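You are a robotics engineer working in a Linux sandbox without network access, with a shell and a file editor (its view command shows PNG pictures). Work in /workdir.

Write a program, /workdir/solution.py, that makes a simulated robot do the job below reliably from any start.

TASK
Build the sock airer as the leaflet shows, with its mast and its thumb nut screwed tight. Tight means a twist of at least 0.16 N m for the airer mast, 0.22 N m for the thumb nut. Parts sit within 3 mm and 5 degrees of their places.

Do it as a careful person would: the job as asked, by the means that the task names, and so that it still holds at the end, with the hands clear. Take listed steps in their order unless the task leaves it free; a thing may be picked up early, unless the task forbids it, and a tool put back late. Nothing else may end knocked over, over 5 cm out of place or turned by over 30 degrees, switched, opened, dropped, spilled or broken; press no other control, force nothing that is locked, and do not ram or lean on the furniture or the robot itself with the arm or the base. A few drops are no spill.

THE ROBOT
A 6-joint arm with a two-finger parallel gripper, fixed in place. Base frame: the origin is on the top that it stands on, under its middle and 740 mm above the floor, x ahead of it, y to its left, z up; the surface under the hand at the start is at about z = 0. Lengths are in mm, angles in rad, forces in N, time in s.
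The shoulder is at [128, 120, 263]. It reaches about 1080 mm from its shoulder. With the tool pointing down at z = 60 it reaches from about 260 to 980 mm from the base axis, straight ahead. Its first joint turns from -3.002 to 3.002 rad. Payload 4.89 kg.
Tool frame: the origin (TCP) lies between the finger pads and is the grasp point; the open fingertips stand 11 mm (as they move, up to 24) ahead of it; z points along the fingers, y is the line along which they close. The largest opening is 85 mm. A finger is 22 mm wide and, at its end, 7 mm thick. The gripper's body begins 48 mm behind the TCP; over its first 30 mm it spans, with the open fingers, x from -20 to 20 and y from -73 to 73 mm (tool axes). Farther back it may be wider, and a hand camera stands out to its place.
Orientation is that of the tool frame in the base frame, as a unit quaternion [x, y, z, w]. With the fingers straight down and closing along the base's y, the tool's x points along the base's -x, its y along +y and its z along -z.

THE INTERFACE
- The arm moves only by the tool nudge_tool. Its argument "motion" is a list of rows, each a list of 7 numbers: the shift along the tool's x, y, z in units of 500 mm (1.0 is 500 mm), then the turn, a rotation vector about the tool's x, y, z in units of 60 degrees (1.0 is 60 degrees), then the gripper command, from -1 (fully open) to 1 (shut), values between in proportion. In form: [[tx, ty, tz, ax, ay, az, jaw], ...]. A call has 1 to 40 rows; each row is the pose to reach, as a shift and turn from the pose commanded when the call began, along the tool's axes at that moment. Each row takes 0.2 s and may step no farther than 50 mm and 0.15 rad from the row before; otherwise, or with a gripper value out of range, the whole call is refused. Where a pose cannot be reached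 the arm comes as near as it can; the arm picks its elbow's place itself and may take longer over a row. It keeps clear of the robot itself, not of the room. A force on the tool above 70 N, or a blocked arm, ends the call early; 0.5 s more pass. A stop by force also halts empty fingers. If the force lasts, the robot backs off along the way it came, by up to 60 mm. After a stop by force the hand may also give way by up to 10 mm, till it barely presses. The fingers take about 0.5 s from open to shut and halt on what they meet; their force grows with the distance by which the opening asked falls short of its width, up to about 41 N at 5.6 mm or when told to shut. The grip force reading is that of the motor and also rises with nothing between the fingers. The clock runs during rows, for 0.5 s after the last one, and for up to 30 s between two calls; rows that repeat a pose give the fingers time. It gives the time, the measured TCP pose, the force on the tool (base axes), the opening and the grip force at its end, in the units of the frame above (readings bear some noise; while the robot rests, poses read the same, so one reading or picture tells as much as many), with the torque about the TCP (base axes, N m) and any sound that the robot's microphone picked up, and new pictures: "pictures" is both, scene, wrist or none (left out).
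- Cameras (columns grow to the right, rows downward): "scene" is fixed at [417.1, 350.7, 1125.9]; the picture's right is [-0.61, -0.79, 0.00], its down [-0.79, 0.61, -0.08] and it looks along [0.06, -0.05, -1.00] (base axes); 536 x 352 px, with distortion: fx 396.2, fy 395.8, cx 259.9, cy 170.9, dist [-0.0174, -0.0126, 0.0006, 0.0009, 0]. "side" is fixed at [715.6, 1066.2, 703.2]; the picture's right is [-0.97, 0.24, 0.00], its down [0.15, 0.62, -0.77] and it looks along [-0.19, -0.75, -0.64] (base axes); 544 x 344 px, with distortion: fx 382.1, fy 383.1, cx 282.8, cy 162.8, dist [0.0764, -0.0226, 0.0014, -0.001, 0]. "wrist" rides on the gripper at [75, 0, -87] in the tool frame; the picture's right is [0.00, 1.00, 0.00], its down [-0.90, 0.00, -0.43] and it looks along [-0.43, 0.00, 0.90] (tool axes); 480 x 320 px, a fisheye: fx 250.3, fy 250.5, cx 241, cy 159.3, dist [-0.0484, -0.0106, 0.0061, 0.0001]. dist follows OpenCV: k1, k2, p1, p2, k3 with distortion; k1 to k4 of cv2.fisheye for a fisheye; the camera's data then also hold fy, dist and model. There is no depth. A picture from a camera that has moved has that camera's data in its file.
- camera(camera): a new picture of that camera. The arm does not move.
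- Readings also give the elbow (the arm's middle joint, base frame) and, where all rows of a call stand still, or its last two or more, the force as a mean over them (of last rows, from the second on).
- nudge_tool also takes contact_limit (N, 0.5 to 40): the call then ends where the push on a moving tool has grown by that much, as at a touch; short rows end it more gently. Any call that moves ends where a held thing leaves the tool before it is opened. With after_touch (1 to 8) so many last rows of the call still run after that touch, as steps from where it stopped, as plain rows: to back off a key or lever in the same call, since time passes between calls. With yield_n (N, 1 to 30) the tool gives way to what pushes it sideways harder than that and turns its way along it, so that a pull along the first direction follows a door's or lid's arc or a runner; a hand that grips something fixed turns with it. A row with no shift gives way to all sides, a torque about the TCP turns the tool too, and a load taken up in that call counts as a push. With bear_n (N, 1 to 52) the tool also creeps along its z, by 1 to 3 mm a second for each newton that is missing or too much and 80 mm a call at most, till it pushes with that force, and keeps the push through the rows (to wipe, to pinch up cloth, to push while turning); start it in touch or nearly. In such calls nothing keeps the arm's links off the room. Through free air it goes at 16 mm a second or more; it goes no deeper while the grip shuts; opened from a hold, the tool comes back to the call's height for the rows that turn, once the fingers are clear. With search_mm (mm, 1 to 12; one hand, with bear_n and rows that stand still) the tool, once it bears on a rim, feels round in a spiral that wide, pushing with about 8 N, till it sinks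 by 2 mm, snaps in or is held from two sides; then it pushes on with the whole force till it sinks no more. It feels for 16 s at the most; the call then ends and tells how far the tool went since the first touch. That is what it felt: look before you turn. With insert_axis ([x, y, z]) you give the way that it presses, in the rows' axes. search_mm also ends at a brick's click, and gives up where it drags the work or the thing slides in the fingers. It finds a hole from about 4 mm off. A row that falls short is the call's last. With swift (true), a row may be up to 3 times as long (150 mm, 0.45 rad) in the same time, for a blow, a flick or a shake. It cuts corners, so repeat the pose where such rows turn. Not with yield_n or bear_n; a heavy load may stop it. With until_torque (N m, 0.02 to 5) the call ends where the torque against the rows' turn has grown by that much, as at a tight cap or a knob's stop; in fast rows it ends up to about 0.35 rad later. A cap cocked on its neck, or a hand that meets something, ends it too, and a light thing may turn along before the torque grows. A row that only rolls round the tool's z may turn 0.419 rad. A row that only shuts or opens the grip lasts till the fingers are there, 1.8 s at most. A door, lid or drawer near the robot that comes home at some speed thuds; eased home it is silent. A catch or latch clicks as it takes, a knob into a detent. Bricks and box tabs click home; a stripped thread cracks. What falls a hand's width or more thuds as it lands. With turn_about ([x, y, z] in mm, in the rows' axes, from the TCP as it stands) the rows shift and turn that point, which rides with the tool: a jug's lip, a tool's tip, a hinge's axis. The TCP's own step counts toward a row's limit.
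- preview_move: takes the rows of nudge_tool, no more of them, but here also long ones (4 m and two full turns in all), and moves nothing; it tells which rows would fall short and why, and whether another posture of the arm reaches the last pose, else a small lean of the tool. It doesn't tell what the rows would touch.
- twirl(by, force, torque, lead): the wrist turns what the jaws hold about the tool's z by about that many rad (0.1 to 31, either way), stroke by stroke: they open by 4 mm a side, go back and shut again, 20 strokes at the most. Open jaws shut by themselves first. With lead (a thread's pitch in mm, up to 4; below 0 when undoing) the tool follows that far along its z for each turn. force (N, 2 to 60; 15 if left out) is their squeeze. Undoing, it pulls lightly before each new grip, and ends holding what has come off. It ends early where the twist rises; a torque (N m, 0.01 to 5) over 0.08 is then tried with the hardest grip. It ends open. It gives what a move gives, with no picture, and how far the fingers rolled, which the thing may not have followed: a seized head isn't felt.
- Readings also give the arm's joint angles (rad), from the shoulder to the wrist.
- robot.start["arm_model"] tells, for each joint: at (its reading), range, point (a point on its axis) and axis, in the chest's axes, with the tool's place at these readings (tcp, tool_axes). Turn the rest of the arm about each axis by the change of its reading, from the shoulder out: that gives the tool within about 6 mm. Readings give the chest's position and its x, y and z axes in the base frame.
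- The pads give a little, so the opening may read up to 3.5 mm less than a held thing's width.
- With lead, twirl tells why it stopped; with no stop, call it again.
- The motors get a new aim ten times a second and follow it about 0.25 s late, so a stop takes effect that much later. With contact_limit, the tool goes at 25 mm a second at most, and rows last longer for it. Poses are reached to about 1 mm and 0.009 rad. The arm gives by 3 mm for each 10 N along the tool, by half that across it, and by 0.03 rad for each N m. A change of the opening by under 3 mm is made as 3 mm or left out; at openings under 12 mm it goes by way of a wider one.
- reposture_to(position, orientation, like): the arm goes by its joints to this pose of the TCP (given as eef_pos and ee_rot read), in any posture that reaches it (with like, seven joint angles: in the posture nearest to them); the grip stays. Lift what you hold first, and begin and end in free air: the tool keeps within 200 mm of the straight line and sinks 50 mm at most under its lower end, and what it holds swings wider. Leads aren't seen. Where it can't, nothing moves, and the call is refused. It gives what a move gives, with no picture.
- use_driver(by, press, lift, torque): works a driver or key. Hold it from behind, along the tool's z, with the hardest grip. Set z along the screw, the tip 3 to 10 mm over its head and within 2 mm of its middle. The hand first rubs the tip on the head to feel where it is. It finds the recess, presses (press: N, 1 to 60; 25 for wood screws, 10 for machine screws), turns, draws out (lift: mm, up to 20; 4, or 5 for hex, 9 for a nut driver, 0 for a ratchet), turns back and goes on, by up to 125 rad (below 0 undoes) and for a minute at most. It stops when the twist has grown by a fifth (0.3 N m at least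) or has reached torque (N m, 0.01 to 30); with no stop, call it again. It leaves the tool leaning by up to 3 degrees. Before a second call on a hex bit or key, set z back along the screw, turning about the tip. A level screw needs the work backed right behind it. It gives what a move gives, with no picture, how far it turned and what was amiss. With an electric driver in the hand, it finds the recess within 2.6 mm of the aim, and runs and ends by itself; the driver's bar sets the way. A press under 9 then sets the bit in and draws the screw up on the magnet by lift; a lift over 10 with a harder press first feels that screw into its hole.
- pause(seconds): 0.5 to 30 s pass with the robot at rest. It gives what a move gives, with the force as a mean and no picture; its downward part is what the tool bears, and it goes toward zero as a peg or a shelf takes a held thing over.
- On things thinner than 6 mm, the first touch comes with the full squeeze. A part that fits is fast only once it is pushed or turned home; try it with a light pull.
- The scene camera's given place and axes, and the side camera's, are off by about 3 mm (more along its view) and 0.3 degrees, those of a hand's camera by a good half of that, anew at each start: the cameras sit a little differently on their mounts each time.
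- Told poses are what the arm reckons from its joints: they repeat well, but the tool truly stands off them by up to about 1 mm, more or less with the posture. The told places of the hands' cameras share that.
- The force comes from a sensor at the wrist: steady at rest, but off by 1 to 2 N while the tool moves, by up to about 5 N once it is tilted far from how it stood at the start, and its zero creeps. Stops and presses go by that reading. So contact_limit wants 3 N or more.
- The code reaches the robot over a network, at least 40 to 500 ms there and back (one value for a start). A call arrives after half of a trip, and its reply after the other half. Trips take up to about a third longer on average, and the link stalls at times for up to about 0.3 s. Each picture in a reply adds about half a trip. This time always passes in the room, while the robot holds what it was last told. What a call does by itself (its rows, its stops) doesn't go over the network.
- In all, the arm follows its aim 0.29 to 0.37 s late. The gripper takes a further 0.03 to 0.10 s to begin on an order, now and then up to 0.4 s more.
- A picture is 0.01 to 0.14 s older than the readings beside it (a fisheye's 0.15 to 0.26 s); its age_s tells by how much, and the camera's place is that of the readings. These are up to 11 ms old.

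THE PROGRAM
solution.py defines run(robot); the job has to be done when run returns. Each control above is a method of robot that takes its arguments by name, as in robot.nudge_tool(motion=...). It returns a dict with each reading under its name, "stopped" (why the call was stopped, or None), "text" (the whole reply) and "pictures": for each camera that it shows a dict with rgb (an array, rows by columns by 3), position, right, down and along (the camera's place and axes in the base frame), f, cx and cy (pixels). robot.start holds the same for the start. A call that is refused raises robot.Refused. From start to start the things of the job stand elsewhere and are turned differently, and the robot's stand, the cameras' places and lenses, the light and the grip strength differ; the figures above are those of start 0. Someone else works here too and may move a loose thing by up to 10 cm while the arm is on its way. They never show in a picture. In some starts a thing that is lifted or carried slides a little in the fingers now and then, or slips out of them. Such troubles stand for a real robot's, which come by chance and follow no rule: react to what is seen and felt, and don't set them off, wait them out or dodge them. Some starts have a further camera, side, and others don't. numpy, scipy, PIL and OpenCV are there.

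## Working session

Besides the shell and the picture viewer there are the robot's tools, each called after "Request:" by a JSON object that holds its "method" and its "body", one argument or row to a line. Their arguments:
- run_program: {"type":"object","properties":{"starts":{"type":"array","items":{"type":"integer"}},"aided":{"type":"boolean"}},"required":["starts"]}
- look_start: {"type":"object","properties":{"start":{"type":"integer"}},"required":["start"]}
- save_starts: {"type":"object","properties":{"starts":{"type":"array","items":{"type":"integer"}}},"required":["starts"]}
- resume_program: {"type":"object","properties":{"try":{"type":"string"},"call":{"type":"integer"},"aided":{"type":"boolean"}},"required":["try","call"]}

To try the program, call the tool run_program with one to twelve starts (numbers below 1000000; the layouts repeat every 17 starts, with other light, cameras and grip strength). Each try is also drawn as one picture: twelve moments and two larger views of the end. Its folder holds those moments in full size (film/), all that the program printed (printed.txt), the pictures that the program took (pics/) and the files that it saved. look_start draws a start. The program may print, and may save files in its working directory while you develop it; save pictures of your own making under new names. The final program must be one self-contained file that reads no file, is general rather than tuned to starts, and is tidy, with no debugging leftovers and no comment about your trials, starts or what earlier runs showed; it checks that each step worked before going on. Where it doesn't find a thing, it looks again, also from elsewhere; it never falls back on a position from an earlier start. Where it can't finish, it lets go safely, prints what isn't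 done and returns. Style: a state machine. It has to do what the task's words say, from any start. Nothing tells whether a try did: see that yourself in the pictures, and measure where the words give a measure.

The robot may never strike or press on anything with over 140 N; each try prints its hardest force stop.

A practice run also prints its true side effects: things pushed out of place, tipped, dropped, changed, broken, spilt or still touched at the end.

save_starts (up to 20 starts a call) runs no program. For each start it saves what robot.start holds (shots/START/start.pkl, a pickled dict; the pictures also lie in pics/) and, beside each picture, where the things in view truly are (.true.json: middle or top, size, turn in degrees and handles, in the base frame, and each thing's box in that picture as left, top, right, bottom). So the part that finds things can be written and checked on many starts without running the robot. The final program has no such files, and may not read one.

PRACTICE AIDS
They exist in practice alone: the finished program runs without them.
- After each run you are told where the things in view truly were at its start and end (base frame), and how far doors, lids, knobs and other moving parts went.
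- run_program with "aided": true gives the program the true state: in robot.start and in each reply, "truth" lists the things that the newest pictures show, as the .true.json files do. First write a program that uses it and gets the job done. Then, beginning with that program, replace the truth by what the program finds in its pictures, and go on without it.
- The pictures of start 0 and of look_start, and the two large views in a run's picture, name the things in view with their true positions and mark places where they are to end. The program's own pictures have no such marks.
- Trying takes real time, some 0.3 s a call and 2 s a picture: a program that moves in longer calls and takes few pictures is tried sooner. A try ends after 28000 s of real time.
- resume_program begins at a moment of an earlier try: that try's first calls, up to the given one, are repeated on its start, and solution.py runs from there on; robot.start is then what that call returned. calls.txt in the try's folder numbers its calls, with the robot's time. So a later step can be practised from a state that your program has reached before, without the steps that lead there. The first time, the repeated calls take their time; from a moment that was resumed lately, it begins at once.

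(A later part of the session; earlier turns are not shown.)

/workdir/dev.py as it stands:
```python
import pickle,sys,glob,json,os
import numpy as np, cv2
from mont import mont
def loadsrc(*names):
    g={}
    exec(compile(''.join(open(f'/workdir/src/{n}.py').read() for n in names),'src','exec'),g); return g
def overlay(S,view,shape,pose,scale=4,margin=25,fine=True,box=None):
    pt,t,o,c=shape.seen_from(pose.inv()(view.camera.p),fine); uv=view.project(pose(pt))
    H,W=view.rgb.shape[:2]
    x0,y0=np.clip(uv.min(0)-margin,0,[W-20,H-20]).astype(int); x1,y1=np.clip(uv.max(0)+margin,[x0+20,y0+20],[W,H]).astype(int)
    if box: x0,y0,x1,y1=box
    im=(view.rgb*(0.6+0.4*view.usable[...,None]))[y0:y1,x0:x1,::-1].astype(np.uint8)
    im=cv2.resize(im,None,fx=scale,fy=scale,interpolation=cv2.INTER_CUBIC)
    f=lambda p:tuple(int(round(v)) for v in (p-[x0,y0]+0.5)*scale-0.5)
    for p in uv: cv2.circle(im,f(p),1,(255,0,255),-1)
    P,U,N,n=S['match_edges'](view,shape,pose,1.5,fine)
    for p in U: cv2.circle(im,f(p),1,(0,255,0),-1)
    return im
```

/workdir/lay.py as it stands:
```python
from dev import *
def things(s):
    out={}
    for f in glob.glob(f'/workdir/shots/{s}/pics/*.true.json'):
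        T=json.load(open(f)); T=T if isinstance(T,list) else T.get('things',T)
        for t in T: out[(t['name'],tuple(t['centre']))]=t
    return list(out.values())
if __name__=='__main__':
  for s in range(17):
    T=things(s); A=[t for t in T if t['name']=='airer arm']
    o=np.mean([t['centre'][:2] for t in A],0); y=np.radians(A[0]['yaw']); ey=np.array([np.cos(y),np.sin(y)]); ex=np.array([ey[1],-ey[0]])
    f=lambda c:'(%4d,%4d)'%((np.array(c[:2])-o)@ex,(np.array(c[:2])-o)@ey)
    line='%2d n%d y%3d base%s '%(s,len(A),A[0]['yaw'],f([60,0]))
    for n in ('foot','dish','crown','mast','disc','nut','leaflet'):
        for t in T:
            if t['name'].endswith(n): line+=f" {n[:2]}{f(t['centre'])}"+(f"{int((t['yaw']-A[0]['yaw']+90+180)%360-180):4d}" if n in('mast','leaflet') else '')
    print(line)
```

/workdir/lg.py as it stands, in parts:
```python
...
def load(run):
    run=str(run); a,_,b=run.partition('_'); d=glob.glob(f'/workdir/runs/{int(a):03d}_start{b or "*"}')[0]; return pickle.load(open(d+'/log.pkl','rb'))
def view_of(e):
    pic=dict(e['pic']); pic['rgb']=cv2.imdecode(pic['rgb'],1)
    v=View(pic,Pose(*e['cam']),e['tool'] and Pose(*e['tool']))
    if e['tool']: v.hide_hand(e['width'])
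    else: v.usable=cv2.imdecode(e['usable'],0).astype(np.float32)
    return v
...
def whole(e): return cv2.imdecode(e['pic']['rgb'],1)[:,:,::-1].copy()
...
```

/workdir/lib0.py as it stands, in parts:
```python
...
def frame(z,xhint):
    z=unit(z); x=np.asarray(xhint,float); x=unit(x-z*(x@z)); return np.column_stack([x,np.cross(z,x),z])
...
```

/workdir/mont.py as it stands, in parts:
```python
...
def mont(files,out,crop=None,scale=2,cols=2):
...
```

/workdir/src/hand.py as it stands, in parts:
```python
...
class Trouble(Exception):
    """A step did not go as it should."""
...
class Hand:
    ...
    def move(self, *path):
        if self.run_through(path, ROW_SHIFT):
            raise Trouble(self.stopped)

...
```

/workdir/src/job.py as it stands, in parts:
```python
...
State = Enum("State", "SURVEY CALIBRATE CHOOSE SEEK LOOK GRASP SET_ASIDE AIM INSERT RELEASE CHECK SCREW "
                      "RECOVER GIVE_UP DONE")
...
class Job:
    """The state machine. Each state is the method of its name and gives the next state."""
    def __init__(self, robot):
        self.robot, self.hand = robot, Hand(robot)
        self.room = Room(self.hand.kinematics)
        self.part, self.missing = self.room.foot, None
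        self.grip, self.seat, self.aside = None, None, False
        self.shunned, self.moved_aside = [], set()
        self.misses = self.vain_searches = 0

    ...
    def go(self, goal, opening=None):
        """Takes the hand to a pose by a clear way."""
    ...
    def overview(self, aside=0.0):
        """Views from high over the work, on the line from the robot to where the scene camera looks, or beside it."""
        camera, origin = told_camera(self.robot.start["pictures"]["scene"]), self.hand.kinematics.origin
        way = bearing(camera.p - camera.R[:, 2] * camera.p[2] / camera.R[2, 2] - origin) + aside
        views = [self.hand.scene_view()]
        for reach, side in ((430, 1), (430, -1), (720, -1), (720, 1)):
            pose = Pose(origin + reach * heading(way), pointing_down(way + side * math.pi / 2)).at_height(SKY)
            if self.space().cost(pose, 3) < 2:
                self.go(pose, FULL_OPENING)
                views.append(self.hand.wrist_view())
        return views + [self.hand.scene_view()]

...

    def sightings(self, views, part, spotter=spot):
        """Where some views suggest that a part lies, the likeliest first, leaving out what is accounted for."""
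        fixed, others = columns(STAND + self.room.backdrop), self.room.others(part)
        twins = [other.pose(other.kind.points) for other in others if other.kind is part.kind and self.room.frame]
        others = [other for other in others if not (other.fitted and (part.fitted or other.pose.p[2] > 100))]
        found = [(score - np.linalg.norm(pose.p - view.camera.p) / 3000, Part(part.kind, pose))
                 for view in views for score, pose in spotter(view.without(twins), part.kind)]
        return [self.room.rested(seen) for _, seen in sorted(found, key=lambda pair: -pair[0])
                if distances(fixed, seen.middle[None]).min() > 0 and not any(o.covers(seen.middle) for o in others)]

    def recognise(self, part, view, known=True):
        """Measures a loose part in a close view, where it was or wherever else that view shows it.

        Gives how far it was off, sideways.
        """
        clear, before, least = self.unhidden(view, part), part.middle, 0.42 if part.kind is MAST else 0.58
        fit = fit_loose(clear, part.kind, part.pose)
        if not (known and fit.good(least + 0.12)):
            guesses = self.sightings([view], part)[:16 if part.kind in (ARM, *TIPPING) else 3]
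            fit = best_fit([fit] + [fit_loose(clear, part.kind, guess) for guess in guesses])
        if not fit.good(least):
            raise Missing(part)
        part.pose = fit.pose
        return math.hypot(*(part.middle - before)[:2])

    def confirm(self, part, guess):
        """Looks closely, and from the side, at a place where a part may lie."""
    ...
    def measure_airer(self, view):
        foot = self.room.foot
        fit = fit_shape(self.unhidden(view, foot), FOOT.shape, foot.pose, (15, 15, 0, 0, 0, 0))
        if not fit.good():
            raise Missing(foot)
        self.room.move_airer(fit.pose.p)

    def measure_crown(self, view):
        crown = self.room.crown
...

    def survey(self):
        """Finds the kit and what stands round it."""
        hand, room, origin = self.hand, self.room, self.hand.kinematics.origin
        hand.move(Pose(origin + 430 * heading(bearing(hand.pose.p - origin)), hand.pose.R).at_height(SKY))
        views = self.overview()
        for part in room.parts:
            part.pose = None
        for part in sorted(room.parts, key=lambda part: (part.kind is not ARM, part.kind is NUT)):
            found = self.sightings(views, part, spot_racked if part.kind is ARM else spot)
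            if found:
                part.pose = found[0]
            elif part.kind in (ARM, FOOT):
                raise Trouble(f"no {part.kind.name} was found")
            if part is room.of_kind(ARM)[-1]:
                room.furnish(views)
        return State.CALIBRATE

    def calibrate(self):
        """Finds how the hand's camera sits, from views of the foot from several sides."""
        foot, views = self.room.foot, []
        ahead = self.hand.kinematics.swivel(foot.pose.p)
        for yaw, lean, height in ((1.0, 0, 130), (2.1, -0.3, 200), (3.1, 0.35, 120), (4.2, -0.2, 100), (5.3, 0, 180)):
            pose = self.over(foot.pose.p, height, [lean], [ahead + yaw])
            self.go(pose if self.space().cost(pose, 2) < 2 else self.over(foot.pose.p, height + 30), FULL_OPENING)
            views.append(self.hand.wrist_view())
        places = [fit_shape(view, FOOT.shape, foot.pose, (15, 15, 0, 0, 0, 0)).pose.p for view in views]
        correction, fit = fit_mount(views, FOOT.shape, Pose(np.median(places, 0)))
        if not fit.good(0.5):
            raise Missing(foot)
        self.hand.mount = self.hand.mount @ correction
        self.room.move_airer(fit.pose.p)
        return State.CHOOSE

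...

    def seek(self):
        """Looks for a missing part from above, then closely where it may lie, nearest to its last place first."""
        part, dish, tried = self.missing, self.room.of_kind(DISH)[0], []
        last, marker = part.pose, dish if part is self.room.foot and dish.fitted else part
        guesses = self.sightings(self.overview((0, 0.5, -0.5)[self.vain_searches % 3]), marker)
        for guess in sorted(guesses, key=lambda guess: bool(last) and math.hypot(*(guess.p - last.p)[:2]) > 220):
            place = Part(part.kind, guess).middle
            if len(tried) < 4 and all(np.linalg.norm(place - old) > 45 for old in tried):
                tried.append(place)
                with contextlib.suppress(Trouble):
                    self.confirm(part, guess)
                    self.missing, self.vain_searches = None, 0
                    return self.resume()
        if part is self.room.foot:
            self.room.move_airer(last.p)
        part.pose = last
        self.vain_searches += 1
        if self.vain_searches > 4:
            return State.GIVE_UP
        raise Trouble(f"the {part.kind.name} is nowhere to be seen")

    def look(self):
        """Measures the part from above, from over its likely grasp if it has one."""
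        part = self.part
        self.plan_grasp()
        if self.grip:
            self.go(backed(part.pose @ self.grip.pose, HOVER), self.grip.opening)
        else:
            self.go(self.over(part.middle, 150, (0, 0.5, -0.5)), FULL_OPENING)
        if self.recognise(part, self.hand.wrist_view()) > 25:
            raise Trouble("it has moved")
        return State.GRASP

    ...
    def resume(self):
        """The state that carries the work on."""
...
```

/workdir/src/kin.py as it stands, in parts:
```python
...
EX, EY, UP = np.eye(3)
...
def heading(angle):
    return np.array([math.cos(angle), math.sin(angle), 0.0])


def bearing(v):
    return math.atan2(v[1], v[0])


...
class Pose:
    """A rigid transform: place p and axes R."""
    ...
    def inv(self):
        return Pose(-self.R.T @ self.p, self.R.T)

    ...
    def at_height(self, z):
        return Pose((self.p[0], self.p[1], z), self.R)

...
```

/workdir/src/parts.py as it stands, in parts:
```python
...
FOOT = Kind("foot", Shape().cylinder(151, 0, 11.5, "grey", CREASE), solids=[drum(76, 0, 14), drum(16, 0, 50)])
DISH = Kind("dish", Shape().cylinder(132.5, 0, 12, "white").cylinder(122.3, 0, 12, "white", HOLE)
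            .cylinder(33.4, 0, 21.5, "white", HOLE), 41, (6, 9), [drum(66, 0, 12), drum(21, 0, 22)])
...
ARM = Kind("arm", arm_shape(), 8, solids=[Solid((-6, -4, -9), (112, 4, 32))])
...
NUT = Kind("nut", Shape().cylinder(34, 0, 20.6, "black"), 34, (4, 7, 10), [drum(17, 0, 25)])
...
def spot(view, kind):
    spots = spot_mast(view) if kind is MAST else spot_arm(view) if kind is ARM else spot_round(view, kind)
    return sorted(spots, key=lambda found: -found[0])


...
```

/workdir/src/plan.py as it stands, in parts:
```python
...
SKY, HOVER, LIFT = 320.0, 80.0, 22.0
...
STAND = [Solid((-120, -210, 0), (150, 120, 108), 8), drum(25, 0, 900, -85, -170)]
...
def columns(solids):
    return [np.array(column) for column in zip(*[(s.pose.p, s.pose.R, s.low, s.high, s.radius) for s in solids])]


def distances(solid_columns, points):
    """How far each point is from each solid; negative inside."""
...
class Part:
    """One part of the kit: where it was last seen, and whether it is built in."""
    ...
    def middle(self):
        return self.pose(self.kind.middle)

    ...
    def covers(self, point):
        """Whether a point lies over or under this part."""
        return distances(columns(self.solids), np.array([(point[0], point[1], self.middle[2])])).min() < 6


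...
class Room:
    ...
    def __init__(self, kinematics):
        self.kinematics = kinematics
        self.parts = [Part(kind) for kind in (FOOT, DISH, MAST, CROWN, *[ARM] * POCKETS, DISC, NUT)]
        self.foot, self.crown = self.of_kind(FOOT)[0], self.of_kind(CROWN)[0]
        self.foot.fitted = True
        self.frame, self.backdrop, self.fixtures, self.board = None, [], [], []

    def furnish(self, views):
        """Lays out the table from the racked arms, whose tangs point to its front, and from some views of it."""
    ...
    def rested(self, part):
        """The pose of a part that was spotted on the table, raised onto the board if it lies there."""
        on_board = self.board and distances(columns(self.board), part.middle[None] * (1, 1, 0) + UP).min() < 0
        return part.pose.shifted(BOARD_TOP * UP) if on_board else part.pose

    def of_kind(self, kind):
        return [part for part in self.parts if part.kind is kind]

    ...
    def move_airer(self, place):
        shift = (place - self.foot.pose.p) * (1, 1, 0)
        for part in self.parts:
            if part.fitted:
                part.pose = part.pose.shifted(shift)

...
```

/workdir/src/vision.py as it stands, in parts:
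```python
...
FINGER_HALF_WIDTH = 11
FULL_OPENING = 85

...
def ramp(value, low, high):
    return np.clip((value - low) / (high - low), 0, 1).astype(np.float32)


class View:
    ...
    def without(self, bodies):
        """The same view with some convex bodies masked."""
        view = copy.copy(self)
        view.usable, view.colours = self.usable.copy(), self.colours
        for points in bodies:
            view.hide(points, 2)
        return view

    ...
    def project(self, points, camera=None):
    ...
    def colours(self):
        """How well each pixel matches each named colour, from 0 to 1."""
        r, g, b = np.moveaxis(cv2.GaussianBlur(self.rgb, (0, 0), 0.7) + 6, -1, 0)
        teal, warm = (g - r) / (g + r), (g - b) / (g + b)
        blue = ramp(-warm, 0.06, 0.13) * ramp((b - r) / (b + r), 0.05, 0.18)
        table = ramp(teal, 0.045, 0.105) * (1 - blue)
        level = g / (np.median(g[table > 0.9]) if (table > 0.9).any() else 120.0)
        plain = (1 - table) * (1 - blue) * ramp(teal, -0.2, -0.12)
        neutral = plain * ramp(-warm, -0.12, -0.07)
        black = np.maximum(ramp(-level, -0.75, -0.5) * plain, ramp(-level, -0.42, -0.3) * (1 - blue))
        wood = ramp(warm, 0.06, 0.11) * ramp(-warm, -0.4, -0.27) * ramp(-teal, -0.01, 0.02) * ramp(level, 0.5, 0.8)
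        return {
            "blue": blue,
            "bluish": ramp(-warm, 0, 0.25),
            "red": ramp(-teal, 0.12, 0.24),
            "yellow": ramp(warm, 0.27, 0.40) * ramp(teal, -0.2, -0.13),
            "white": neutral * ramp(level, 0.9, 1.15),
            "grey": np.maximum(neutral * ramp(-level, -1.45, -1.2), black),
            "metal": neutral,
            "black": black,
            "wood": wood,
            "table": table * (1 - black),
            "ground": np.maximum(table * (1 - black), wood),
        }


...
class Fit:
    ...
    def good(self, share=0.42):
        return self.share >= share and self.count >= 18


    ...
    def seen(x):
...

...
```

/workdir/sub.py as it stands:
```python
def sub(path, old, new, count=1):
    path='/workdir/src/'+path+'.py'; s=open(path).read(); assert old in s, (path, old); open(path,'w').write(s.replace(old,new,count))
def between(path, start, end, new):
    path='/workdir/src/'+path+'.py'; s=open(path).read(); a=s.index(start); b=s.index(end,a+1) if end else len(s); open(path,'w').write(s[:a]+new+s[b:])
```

View /workdir/v/a.png

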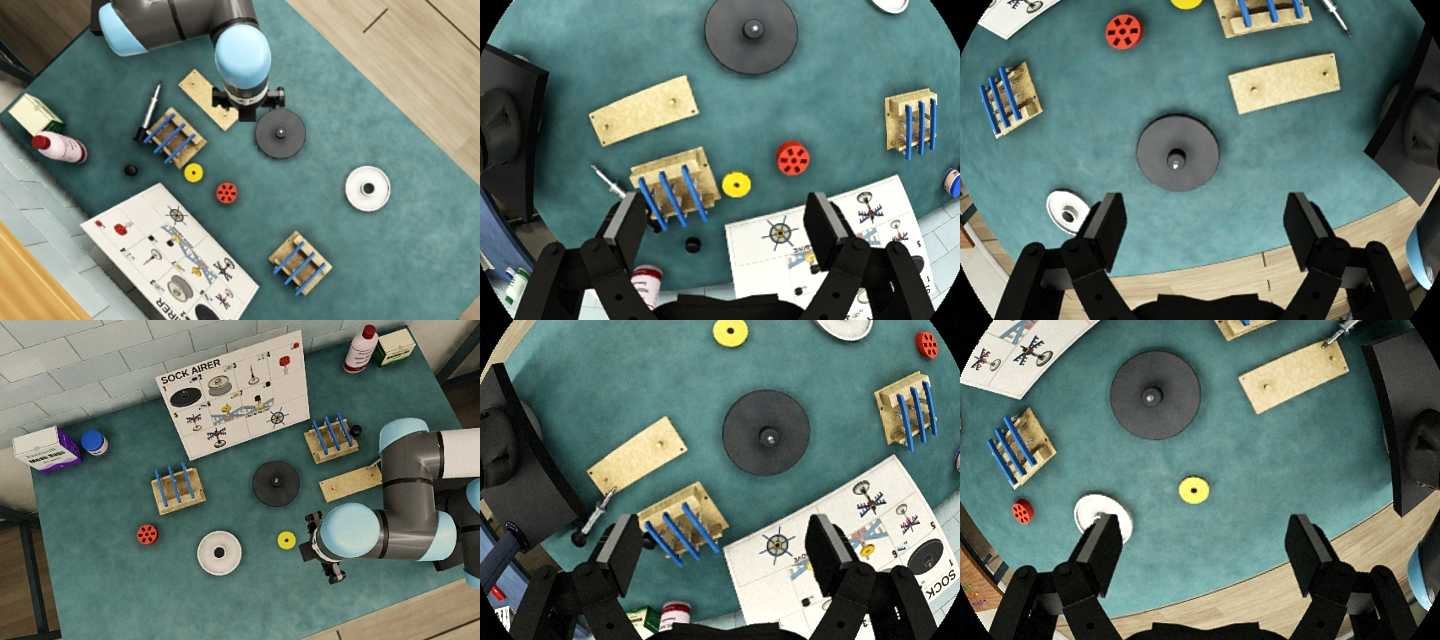

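```bash
cd /workdir && cat > t43.py <<'E'
from lg import *
L,_=load('33_26'); ims=[]
for i in (55,56,57,58,59,71):
    v=view_of(L[i]); im=whole(L[i])[:320,:480].copy(); u=v.project(np.array((177,-361,15.))).round().astype(int); cv2.circle(im,tuple(u.tolist()),18,(255,0,255),1); ims.append(im)
    print(i,[(round(float(s),2),p.p[:2].round().tolist()) for s,p in spot(v,NUT) if p.R[2,2]>.9][:6])
mont(ims,'v/a.png',scale=1,cols=3)
v=view_of(L[1]); u=v.project(np.array((883,-251,10.))).round().astype(int); print(v.rgb[u[1]-2:u[1]+3:2,u[0]-4:u[0]+5:2].astype(int).tolist())
print([(f[3].round().tolist(),round(f[5],2),f[6]) for f in L[71]['fits'] if f[5]>0.5])
E
python3 t43.py
```

```text
55 [(0.49, [-173.0, 119.0]), (0.45, [371.0, -123.0]), (0.43, [1236.0, -58.0]), (0.41, [7.0, -584.0]), (0.38, [118.0, -598.0]), (0.28, [530.0, -224.0])]
56 [(0.84, [180.0, -365.0]), (0.4, [1.0, -573.0]), (0.32, [105.0, -610.0]), (0.31, [89.0, -218.0])]
57 [(0.33, [593.0, 390.0]), (0.29, [846.0, 246.0]), (0.26, [68.0, 238.0]), (0.26, [-100.0, 395.0]), (0.26, [433.0, -335.0])]
58 [(0.6, [753.0, -413.0]), (0.57, [801.0, -413.0]), (0.51, [308.0, -331.0]), (0.47, [1225.0, -339.0]), (0.47, [814.0, -333.0]), (0.45, [276.0, -331.0])]
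59 [(0.34, [-17.0, -232.0]), (0.31, [543.0, -323.0]), (0.31, [790.0, -328.0]), (0.3, [71.0, -240.0]), (0.3, [559.0, -285.0]), (0.28, [116.0, -83.0])]
71 [(0.58, [300.0, 246.0]), (0.56, [297.0, 218.0]), (0.47, [345.0, 239.0]), (0.41, [-53.0, 114.0]), (0.39, [-96.0, 213.0]), (0.35, [261.0, 261.0])]
[[[78, 71, 67], [101, 23, 13], [134, 29, 16], [143, 30, 16], [222, 110, 88]], [[63, 77, 77], [74, 22, 13], [116, 20, 9], [138, 32, 19], [165, 49, 25]], [[62, 90, 86], [60, 35, 33], [92, 13, 5], [115, 23, 7], [138, 22, 3]]]
[([314.0, 239.0, 25.0], 0.51, 36), ([303.0, 241.0, 17.0], 0.52, 37), ([308.0, 236.0, 17.0], 0.85, 60), ([308.0, 236.0, 17.0], 0.83, 59), ([310.0, 232.0, 17.0], 0.55, 39), ([323.0, 237.0, 17.0], 0.52, 37), ([318.0, 237.0, 1.0], 0.52, 37), ([320.0, 237.0, 0.0], 0.55, 39), ([314.0, 238.0, 25.0], 0.52, 37), ([303.0, 241.0, 17.0], 0.51, 36), ([310.0, 219.0, 17.0], 0.59, 42), ([323.0, 223.0, 17.0], 0.54, 38), ([364.0, 229.0, 2.0], 0.65, 46), ([366.0, 228.0, 0.0], 0.65, 46), ([364.0, 228.0, 25.0], 0.52, 37), ([349.0, 232.0, 17.0], 0.65, 46)]
```

View /workdir/v/a.png

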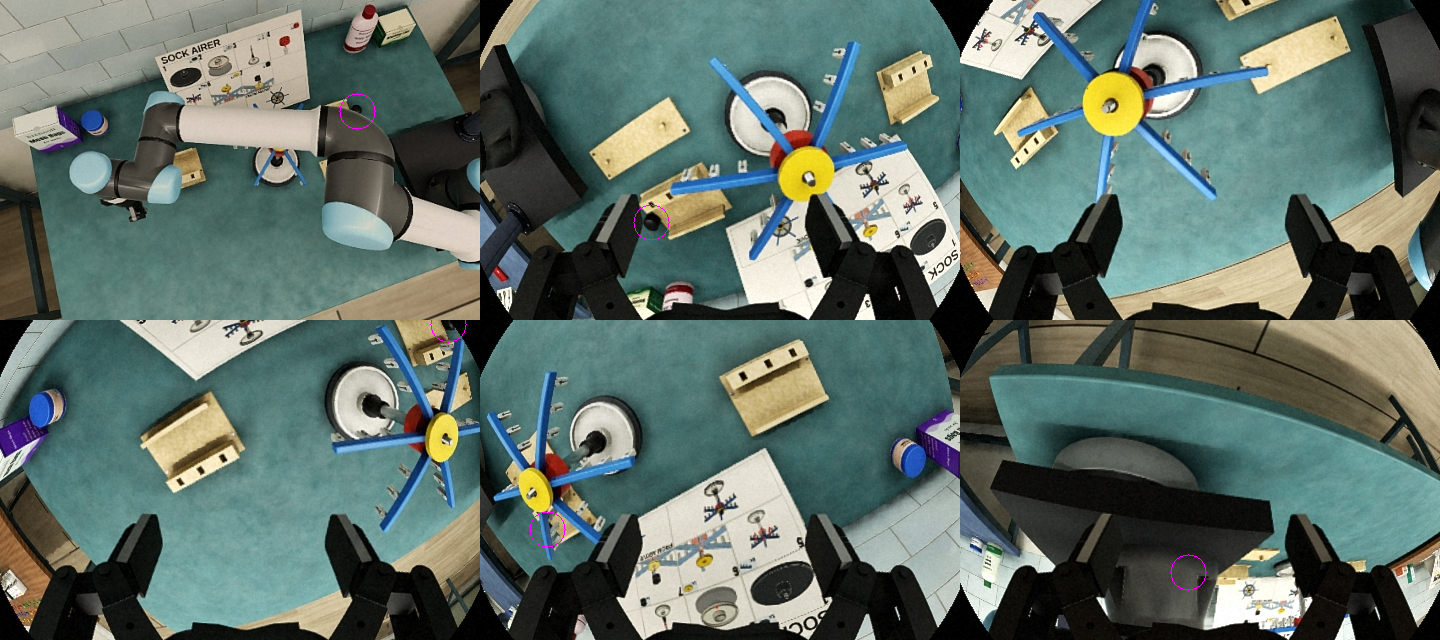

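```bash
cd /workdir && cat > p6.py <<'E'
from sub import *
sub('vision','ramp(-level, -0.42, -0.3) * (1 - blue))','ramp(-level, -0.42, -0.3) * (1 - blue) * ramp(g - r, -40, -20))')
between('job','    def survey(self):','    def calibrate(self):','''    def survey(self):
        """Finds the kit and what stands round it."""
        hand, origin = self.hand, self.hand.kinematics.origin
        hand.move(Pose(origin + 430 * heading(bearing(hand.pose.p - origin)), hand.pose.R).at_height(SKY))
        self.surveyed += self.overview(0.1 * self.room.foot.troubles)
        self.lay_out()
        return State.CALIBRATE

''')
sub('job','''        self.room.move_airer(fit.pose.p)
        return State.CHOOSE
''','''        for view in self.surveyed:
            view.camera = view.tool @ self.hand.mount if view.tool else view.camera
        self.lay_out()
        self.room.move_airer(fit.pose.p)
        return State.CHOOSE
''')
sub('job','''    def recognise(self, part, view, known=True):''','''    def lay_out(self):
        """Places the parts and the furniture from the survey's views. Only small parts may stay unfound."""
        room = self.room
        room.forget()
        for part in sorted(room.parts, key=lambda part: (part.kind is not ARM, part.kind is NUT)):
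            found = self.sightings(self.surveyed, part, spot_racked if part.kind is ARM else spot)
            if found:
                part.pose = found[0]
            elif part.kind in (ARM, FOOT):
                raise Trouble(f"no {part.kind.name} was found")
            if part is room.of_kind(ARM)[-1]:
                room.furnish(self.surveyed)

    def recognise(self, part, view, known=True):''')
sub('plan','''        self.frame, self.backdrop, self.fixtures, self.board = None, [], [], []
''','''        self.forget()

    def forget(self):
        self.frame, self.backdrop, self.fixtures, self.board = None, [], [], []
        for part in self.parts:
            part.pose = None
''')
sub('plan','''    def of_kind(self, kind):''','''    def is_open_table(self, point):
        """Whether a point lies over the table, and not in what stands on it for good."""
        x, y, _ = self.frame.inv()(point) if self.frame else np.zeros(3)
        return abs(x) < 620 and y > -430 and distances(columns(STAND + self.backdrop), point[None]).min() > 0

    def of_kind(self, kind):''')
sub('plan','self.middle[2])])).min() < 6','self.middle[2])])).min() < 12')
between('job','    def sightings(self','    def lay_out','''    def sightings(self, views, part, spotter=spot, last=None):
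        """Where some views suggest that a part lies, the likeliest first, leaving out what is accounted for."""
        def rank(score, pose, view):
            near_last = last is not None and math.hypot(*(pose.p - last.p)[:2]) < 200
            return np.linalg.norm(pose.p - view.camera.p) / 3000 - score - 0.2 * near_last

        others = self.room.others(part)
        twins = [other.pose(other.kind.points) for other in others if other.kind is part.kind and self.room.frame]
        others = [other for other in others if not (other.fitted and (part.fitted or other.pose.p[2] > 100))]
        found = [(rank(score, pose, view), Part(part.kind, pose))
                 for view in views for score, pose in spotter(view.without(twins), part.kind)]
        return [self.room.rested(seen) for _, seen in sorted(found, key=lambda pair: pair[0])
                if self.room.is_open_table(seen.middle) and not any(other.covers(seen.middle) for other in others)]

''')
sub('job','''                self.go(pose, FULL_OPENING)
                views.append''','''                self.go(pose, NARROW_OPENING)
                views.append''')
sub('kin','FULL_OPENING = 85','FULL_OPENING, NARROW_OPENING = 85, 20')
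sub('job','self.shunned, self.moved_aside = [], set()','self.surveyed, self.shunned, self.vain_places, self.moved_aside = [], [], [], set()')
between('job','    def seek(self):','    def look(self):','''    def seek(self):
        """Looks for a missing part from above, then closely at the likeliest places that have not been tried."""
        part, dish, tries = self.missing, self.room.of_kind(DISH)[0], 0
        last, marker = part.pose, dish if part is self.room.foot and dish.fitted else part
        views = self.overview((0, 0.5, -0.5)[self.vain_searches % 3])
        for guess in self.sightings(views, marker, last=last):
            place = Part(part.kind, guess).middle
            if tries < 4 and sum(np.linalg.norm(place - old) < 35 for old in self.vain_places) <= self.vain_searches // 2:
                tries += 1
                self.vain_places.append(place)
                with contextlib.suppress(Trouble):
                    self.confirm(part, guess)
                    self.missing, self.vain_searches, self.vain_places = None, 0, []
                    return self.resume()
        if part is self.room.foot:
            self.room.move_airer(last.p)
        part.pose = last
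        self.vain_searches += 1
        if self.vain_searches > 4:
            return State.GIVE_UP
        raise Trouble(f"the {part.kind.name} is nowhere to be seen")

''')
E
python3 p6.py; cat > t44.py <<'E'
from lg import *
import os
from lay import things
class R: pass
def job_for(d):
    L,_=pickle.load(open(d+'/log.pkl','rb')); s=int(d.split('start')[1])%17; r=R(); r.start=pickle.load(open('shots/%d/start.pkl'%s,'rb')); j=Job(r)
    j.surveyed=[view_of(e) for e in L if e['state']=='SURVEY']; e=[e for e in L if e['state']=='LOOK'][0]; m=Pose(*e['tool']).inv()@Pose(*e['cam'])
    for v in j.surveyed:
        if v.tool: v.camera=v.tool@m
    return j,L,things(s)
if __name__=='__main__':
  for d in sorted(glob.glob('runs/0*_start*'))[int(sys.argv[1])::2]:
    if not os.path.exists(d+'/log.pkl') or int(d[5:8]) not in (26,31,33): continue
    j,L,T=job_for(d); j.lay_out(); line=d[5:]; A=[]
    for p in j.room.parts:
        c=np.array([t['centre'] for t in T if t['name'].endswith(p.kind.name)],float)
        e=np.linalg.norm((c-p.pose({'mast':(0,0,97),'arm':(53,0,0)}.get(p.kind.name,(0,0,0))))[:,:2],axis=1).min() if p.pose else -1
        if p.kind is ARM: A.append(e)
        else: line+=' %s %d'%(p.kind.name[:2],e)
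    n=j.room.of_kind(NUT)[0]; c=np.array([t['centre'] for t in T if t['name'].endswith('nut')][0],float)
    S_=[(round(float(s),2),np.linalg.norm((p.p-c)[:2])<15) for v in j.surveyed for s,p in spot(v,NUT) if p.R[2,2]>.9 and j.room.is_open_table(p.p+10*UP) and not any(o.covers(p.p) for o in j.room.others(n))]
    print(line,'arms %d'%max(A),'nut true',sorted([s for s,t in S_ if t])[::-1][:3],'false',sorted([s for s,t in S_ if not t])[::-1][:2],flush=True)
E
(python3 t44.py 0 > v/o0.txt & python3 t44.py 1 > v/o1.txt; wait); cat v/o0.txt v/o1.txt | sort
```

```text
026_start0 fo 2 di 2 ma 5 cr 3 di 3 nu 0 arms 2 nut true [0.99, 0.96, 0.92] false [0.76]
026_start13 fo 4 di 5 ma 6 cr 1 di 2 nu 7 arms 2 nut true [0.89, 0.87, 0.65] false [0.35, 0.33]
026_start5 fo 1 di 3 ma 2 cr 4 di 1 nu 16 arms 3 nut true [] false [0.61, 0.54]
026_start9 fo 3 di 1 ma 15 cr 3 di 1 nu 6 arms 6 nut true [0.89] false [0.4, 0.4]
031_start20 fo 2 di 5 ma 5 cr 1 di 3 nu 2 arms 7 nut true [0.94, 0.93, 0.92] false [0.6, 0.41]
031_start23 fo 0 di 1 ma 6 cr 2 di 3 nu 2 arms 1 nut true [0.98, 0.91, 0.64] false [0.38, 0.37]
031_start25 fo 3 di 4 ma 3 cr 2 di 0 nu 5 arms 2 nut true [0.99, 0.97, 0.94] false [0.57, 0.39]
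031_start27 fo 6 di 1 ma 4 cr 0 di 1 nu 1 arms 3 nut true [0.96, 0.92] false [0.32, 0.25]
031_start29 fo 2 di 3 ma 5 cr 2 di 2 nu 0 arms 3 nut true [0.96, 0.89] false []
031_start33 fo 2 di 1 ma 4 cr 0 di 2 nu 5 arms 7 nut true [0.97, 0.92, 0.89] false [0.64, 0.57]
033_start18 fo 2 di 1 ma 1 cr 3 di 2 nu 5 arms 3 nut true [0.92, 0.89, 0.87] false [0.33, 0.32]
033_start26 fo 2 di 0 ma 28 cr 5 di 2 nu 109 arms 2 nut true [0.27] false [0.29, 0.25]
033_start36 fo 3 di 3 ma 4 cr 15 di 2 nu 2 arms 2 nut true [0.93, 0.91, 0.9] false [0.54, 0.53]
033_start42 fo 2 di 4 ma 4 cr 4 di 3 nu 3 arms 3 nut true [0.96, 0.93, 0.89] false [0.49, 0.46]
033_start46 fo 8 di 1 ma 3 cr 2 di 1 nu 2 arms 2 nut true [0.99, 0.9] false [0.34]
033_start49 fo 1 di 2 ma 1 cr 1 di 1 nu 2 arms 4 nut true [0.92, 0.91, 0.9] false [0.71, 0.56]Traceback (most recent call last):
  File "/workdir/p6.py", line 67, in <module>
    sub('kin','FULL_OPENING = 85','FULL_OPENING, NARROW_OPENING = 85, 20')
    ~~~^^^^^^^^^^^^^^^^^^^^^^^^^^^^^^^^^^^^^^^^^^^^^^^^^^^^^^^^^^^^^^^^^^^
  File "/workdir/sub.py", line 2, in sub
    path='/workdir/src/'+path+'.py'; s=open(path).read(); assert old in s, (path, old); open(path,'w').write(s.replace(old,new,count))
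                                                                 ^^^^^^^^
AssertionError: ('/workdir/src/kin.py', 'FULL_OPENING = 85')
Traceback (most recent call last):
  File "/workdir/t44.py", line 14, in <module>
    j,L,T=job_for(d); j.lay_out(); line=d[5:]; A=[]
          ~~~~~~~^^^
  File "/workdir/t44.py", line 7, in job_for
    j.surveyed=[view_of(e) for e in L if e['state']=='SURVEY']; e=[e for e in L if e['state']=='LOOK'][0]; m=Pose(*e['tool']).inv()@Pose(*e['cam'])
                                                                  ~~~~~~~~~~~~~~~~~~~~~~~~~~~~~~~~~~~~^^^
IndexError: list index out of range
```

```bash
cd /workdir && ls && wc -l src/*.py && cat p6.py && cat sub.py && cat build.sh
```

```text
build.sh
dev.py
e1.py
e2.py
ex1.py
ex2.py
ex3.py
ex4.py
ex5.py
ex6.py
ex7.py
ex8.py
ex9.py
geo.py
lay.py
lg.py
lib0.py
mont.py
p1.py
p2.py
p3.py
p4.py
p5.py
p6.py
pics
resume.txt
runs
shots
solution.py
src
src_bak_026
src_bak_031
start0
sub.py
t1.py
t10.py
t11.py
t12.py
t13.py
t14.py
t15.py
t16.py
t17.py
t18.py
t19.py
t2.py
t20.py
t21.py
t22.py
t23.py
t24.py
t25.py
t26.py
t27.py
t28.py
t29.py
t3.py
t30.py
t31.py
t32.py
t33.py
t34.py
t35.py
t36.py
t37.py
t38.py
t39.py
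t4.py
t40.py
t41.py
t42.py
t43.py
t44.py
t5.py
t6.py
t7.py
t8.py
t9.py
tr.py
v
   88 src/debug.py
  126 src/hand.py
  491 src/job.py
  154 src/kin.py
  311 src/parts.py
  337 src/plan.py
  329 src/vision.py
   52 src/x_arm.py
    1 src/x_model.py
   13 src/x_util.py
 1902 total
from sub import *
sub('vision','ramp(-level, -0.42, -0.3) * (1 - blue))','ramp(-level, -0.42, -0.3) * (1 - blue) * ramp(g - r, -40, -20))')
between('job','    def survey(self):','    def calibrate(self):','''    def survey(self):
        """Finds the kit and what stands round it."""
        hand, origin = self.hand, self.hand.kinematics.origin
        hand.move(Pose(origin + 430 * heading(bearing(hand.pose.p - origin)), hand.pose.R).at_height(SKY))
        self.surveyed += self.overview(0.1 * self.room.foot.troubles)
        self.lay_out()
        return State.CALIBRATE

''')
sub('job','''        self.room.move_airer(fit.pose.p)
        return State.CHOOSE
''','''        for view in self.surveyed:
            view.camera = view.tool @ self.hand.mount if view.tool else view.camera
        self.lay_out()
        self.room.move_airer(fit.pose.p)
        return State.CHOOSE
''')
sub('job','''    def recognise(self, part, view, known=True):''','''    def lay_out(self):
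        """Places the parts and the furniture from the survey's views. Only small parts may stay unfound."""
        room = self.room
        room.forget()
        for part in sorted(room.parts, key=lambda part: (part.kind is not ARM, part.kind is NUT)):
            found = self.sightings(self.surveyed, part, spot_racked if part.kind is ARM else spot)
            if found:
                part.pose = found[0]
            elif part.kind in (ARM, FOOT):
                raise Trouble(f"no {part.kind.name} was found")
            if part is room.of_kind(ARM)[-1]:
                room.furnish(self.surveyed)

    def recognise(self, part, view, known=True):''')
sub('plan','''        self.frame, self.backdrop, self.fixtures, self.board = None, [], [], []
''','''        self.forget()

    def forget(self):
        self.frame, self.backdrop, self.fixtures, self.board = None, [], [], []
        for part in self.parts:
            part.pose = None
''')
sub('plan','''    def of_kind(self, kind):''','''    def is_open_table(self, point):
        """Whether a point lies over the table, and not in what stands on it for good."""
        x, y, _ = self.frame.inv()(point) if self.frame else np.zeros(3)
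        return abs(x) < 620 and y > -430 and distances(columns(STAND + self.backdrop), point[None]).min() > 0

    def of_kind(self, kind):''')
sub('plan','self.middle[2])])).min() < 6','self.middle[2])])).min() < 12')
between('job','    def sightings(self','    def lay_out','''    def sightings(self, views, part, spotter=spot, last=None):
        """Where some views suggest that a part lies, the likeliest first, leaving out what is accounted for."""
        def rank(score, pose, view):
            near_last = last is not None and math.hypot(*(pose.p - last.p)[:2]) < 200
            return np.linalg.norm(pose.p - view.camera.p) / 3000 - score - 0.2 * near_last

        others = self.room.others(part)
        twins = [other.pose(other.kind.points) for other in others if other.kind is part.kind and self.room.frame]
        others = [other for other in others if not (other.fitted and (part.fitted or other.pose.p[2] > 100))]
        found = [(rank(score, pose, view), Part(part.kind, pose))
                 for view in views for score, pose in spotter(view.without(twins), part.kind)]
        return [self.room.rested(seen) for _, seen in sorted(found, key=lambda pair: pair[0])
                if self.room.is_open_table(seen.middle) and not any(other.covers(seen.middle) for other in others)]

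''')
sub('job','''                self.go(pose, FULL_OPENING)
                views.append''','''                self.go(pose, NARROW_OPENING)
                views.append''')
sub('kin','FULL_OPENING = 85','FULL_OPENING, NARROW_OPENING = 85, 20')
sub('job','self.shunned, self.moved_aside = [], set()','self.surveyed, self.shunned, self.vain_places, self.moved_aside = [], [], [], set()')
between('job','    def seek(self):','    def look(self):','''    def seek(self):
        """Looks for a missing part from above, then closely at the likeliest places that have not been tried."""
        part, dish, tries = self.missing, self.room.of_kind(DISH)[0], 0
        last, marker = part.pose, dish if part is self.room.foot and dish.fitted else part
        views = self.overview((0, 0.5, -0.5)[self.vain_searches % 3])
        for guess in self.sightings(views, marker, last=last):
            place = Part(part.kind, guess).middle
            if tries < 4 and sum(np.linalg.norm(place - old) < 35 for old in self.vain_places) <= self.vain_searches // 2:
                tries += 1
                self.vain_places.append(place)
                with contextlib.suppress(Trouble):
                    self.confirm(part, guess)
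                    self.missing, self.vain_searches, self.vain_places = None, 0, []
                    return self.resume()
        if part is self.room.foot:
            self.room.move_airer(last.p)
        part.pose = last
        self.vain_searches += 1
        if self.vain_searches > 4:
            return State.GIVE_UP
        raise Trouble(f"the {part.kind.name} is nowhere to be seen")

''')
def sub(path, old, new, count=1):
    path='/workdir/src/'+path+'.py'; s=open(path).read(); assert old in s, (path, old); open(path,'w').write(s.replace(old,new,count))
def between(path, start, end, new):
    path='/workdir/src/'+path+'.py'; s=open(path).read(); a=s.index(start); b=s.index(end,a+1) if end else len(s); open(path,'w').write(s[:a]+new+s[b:])
#!/bin/bash
cd /workdir
cat src/kin.py src/vision.py src/parts.py src/plan.py src/hand.py src/job.py > solution.py
[ "$1" = debug ] && cat src/debug.py >> solution.py
python3 -c "import solution" && wc -l solution.py
```

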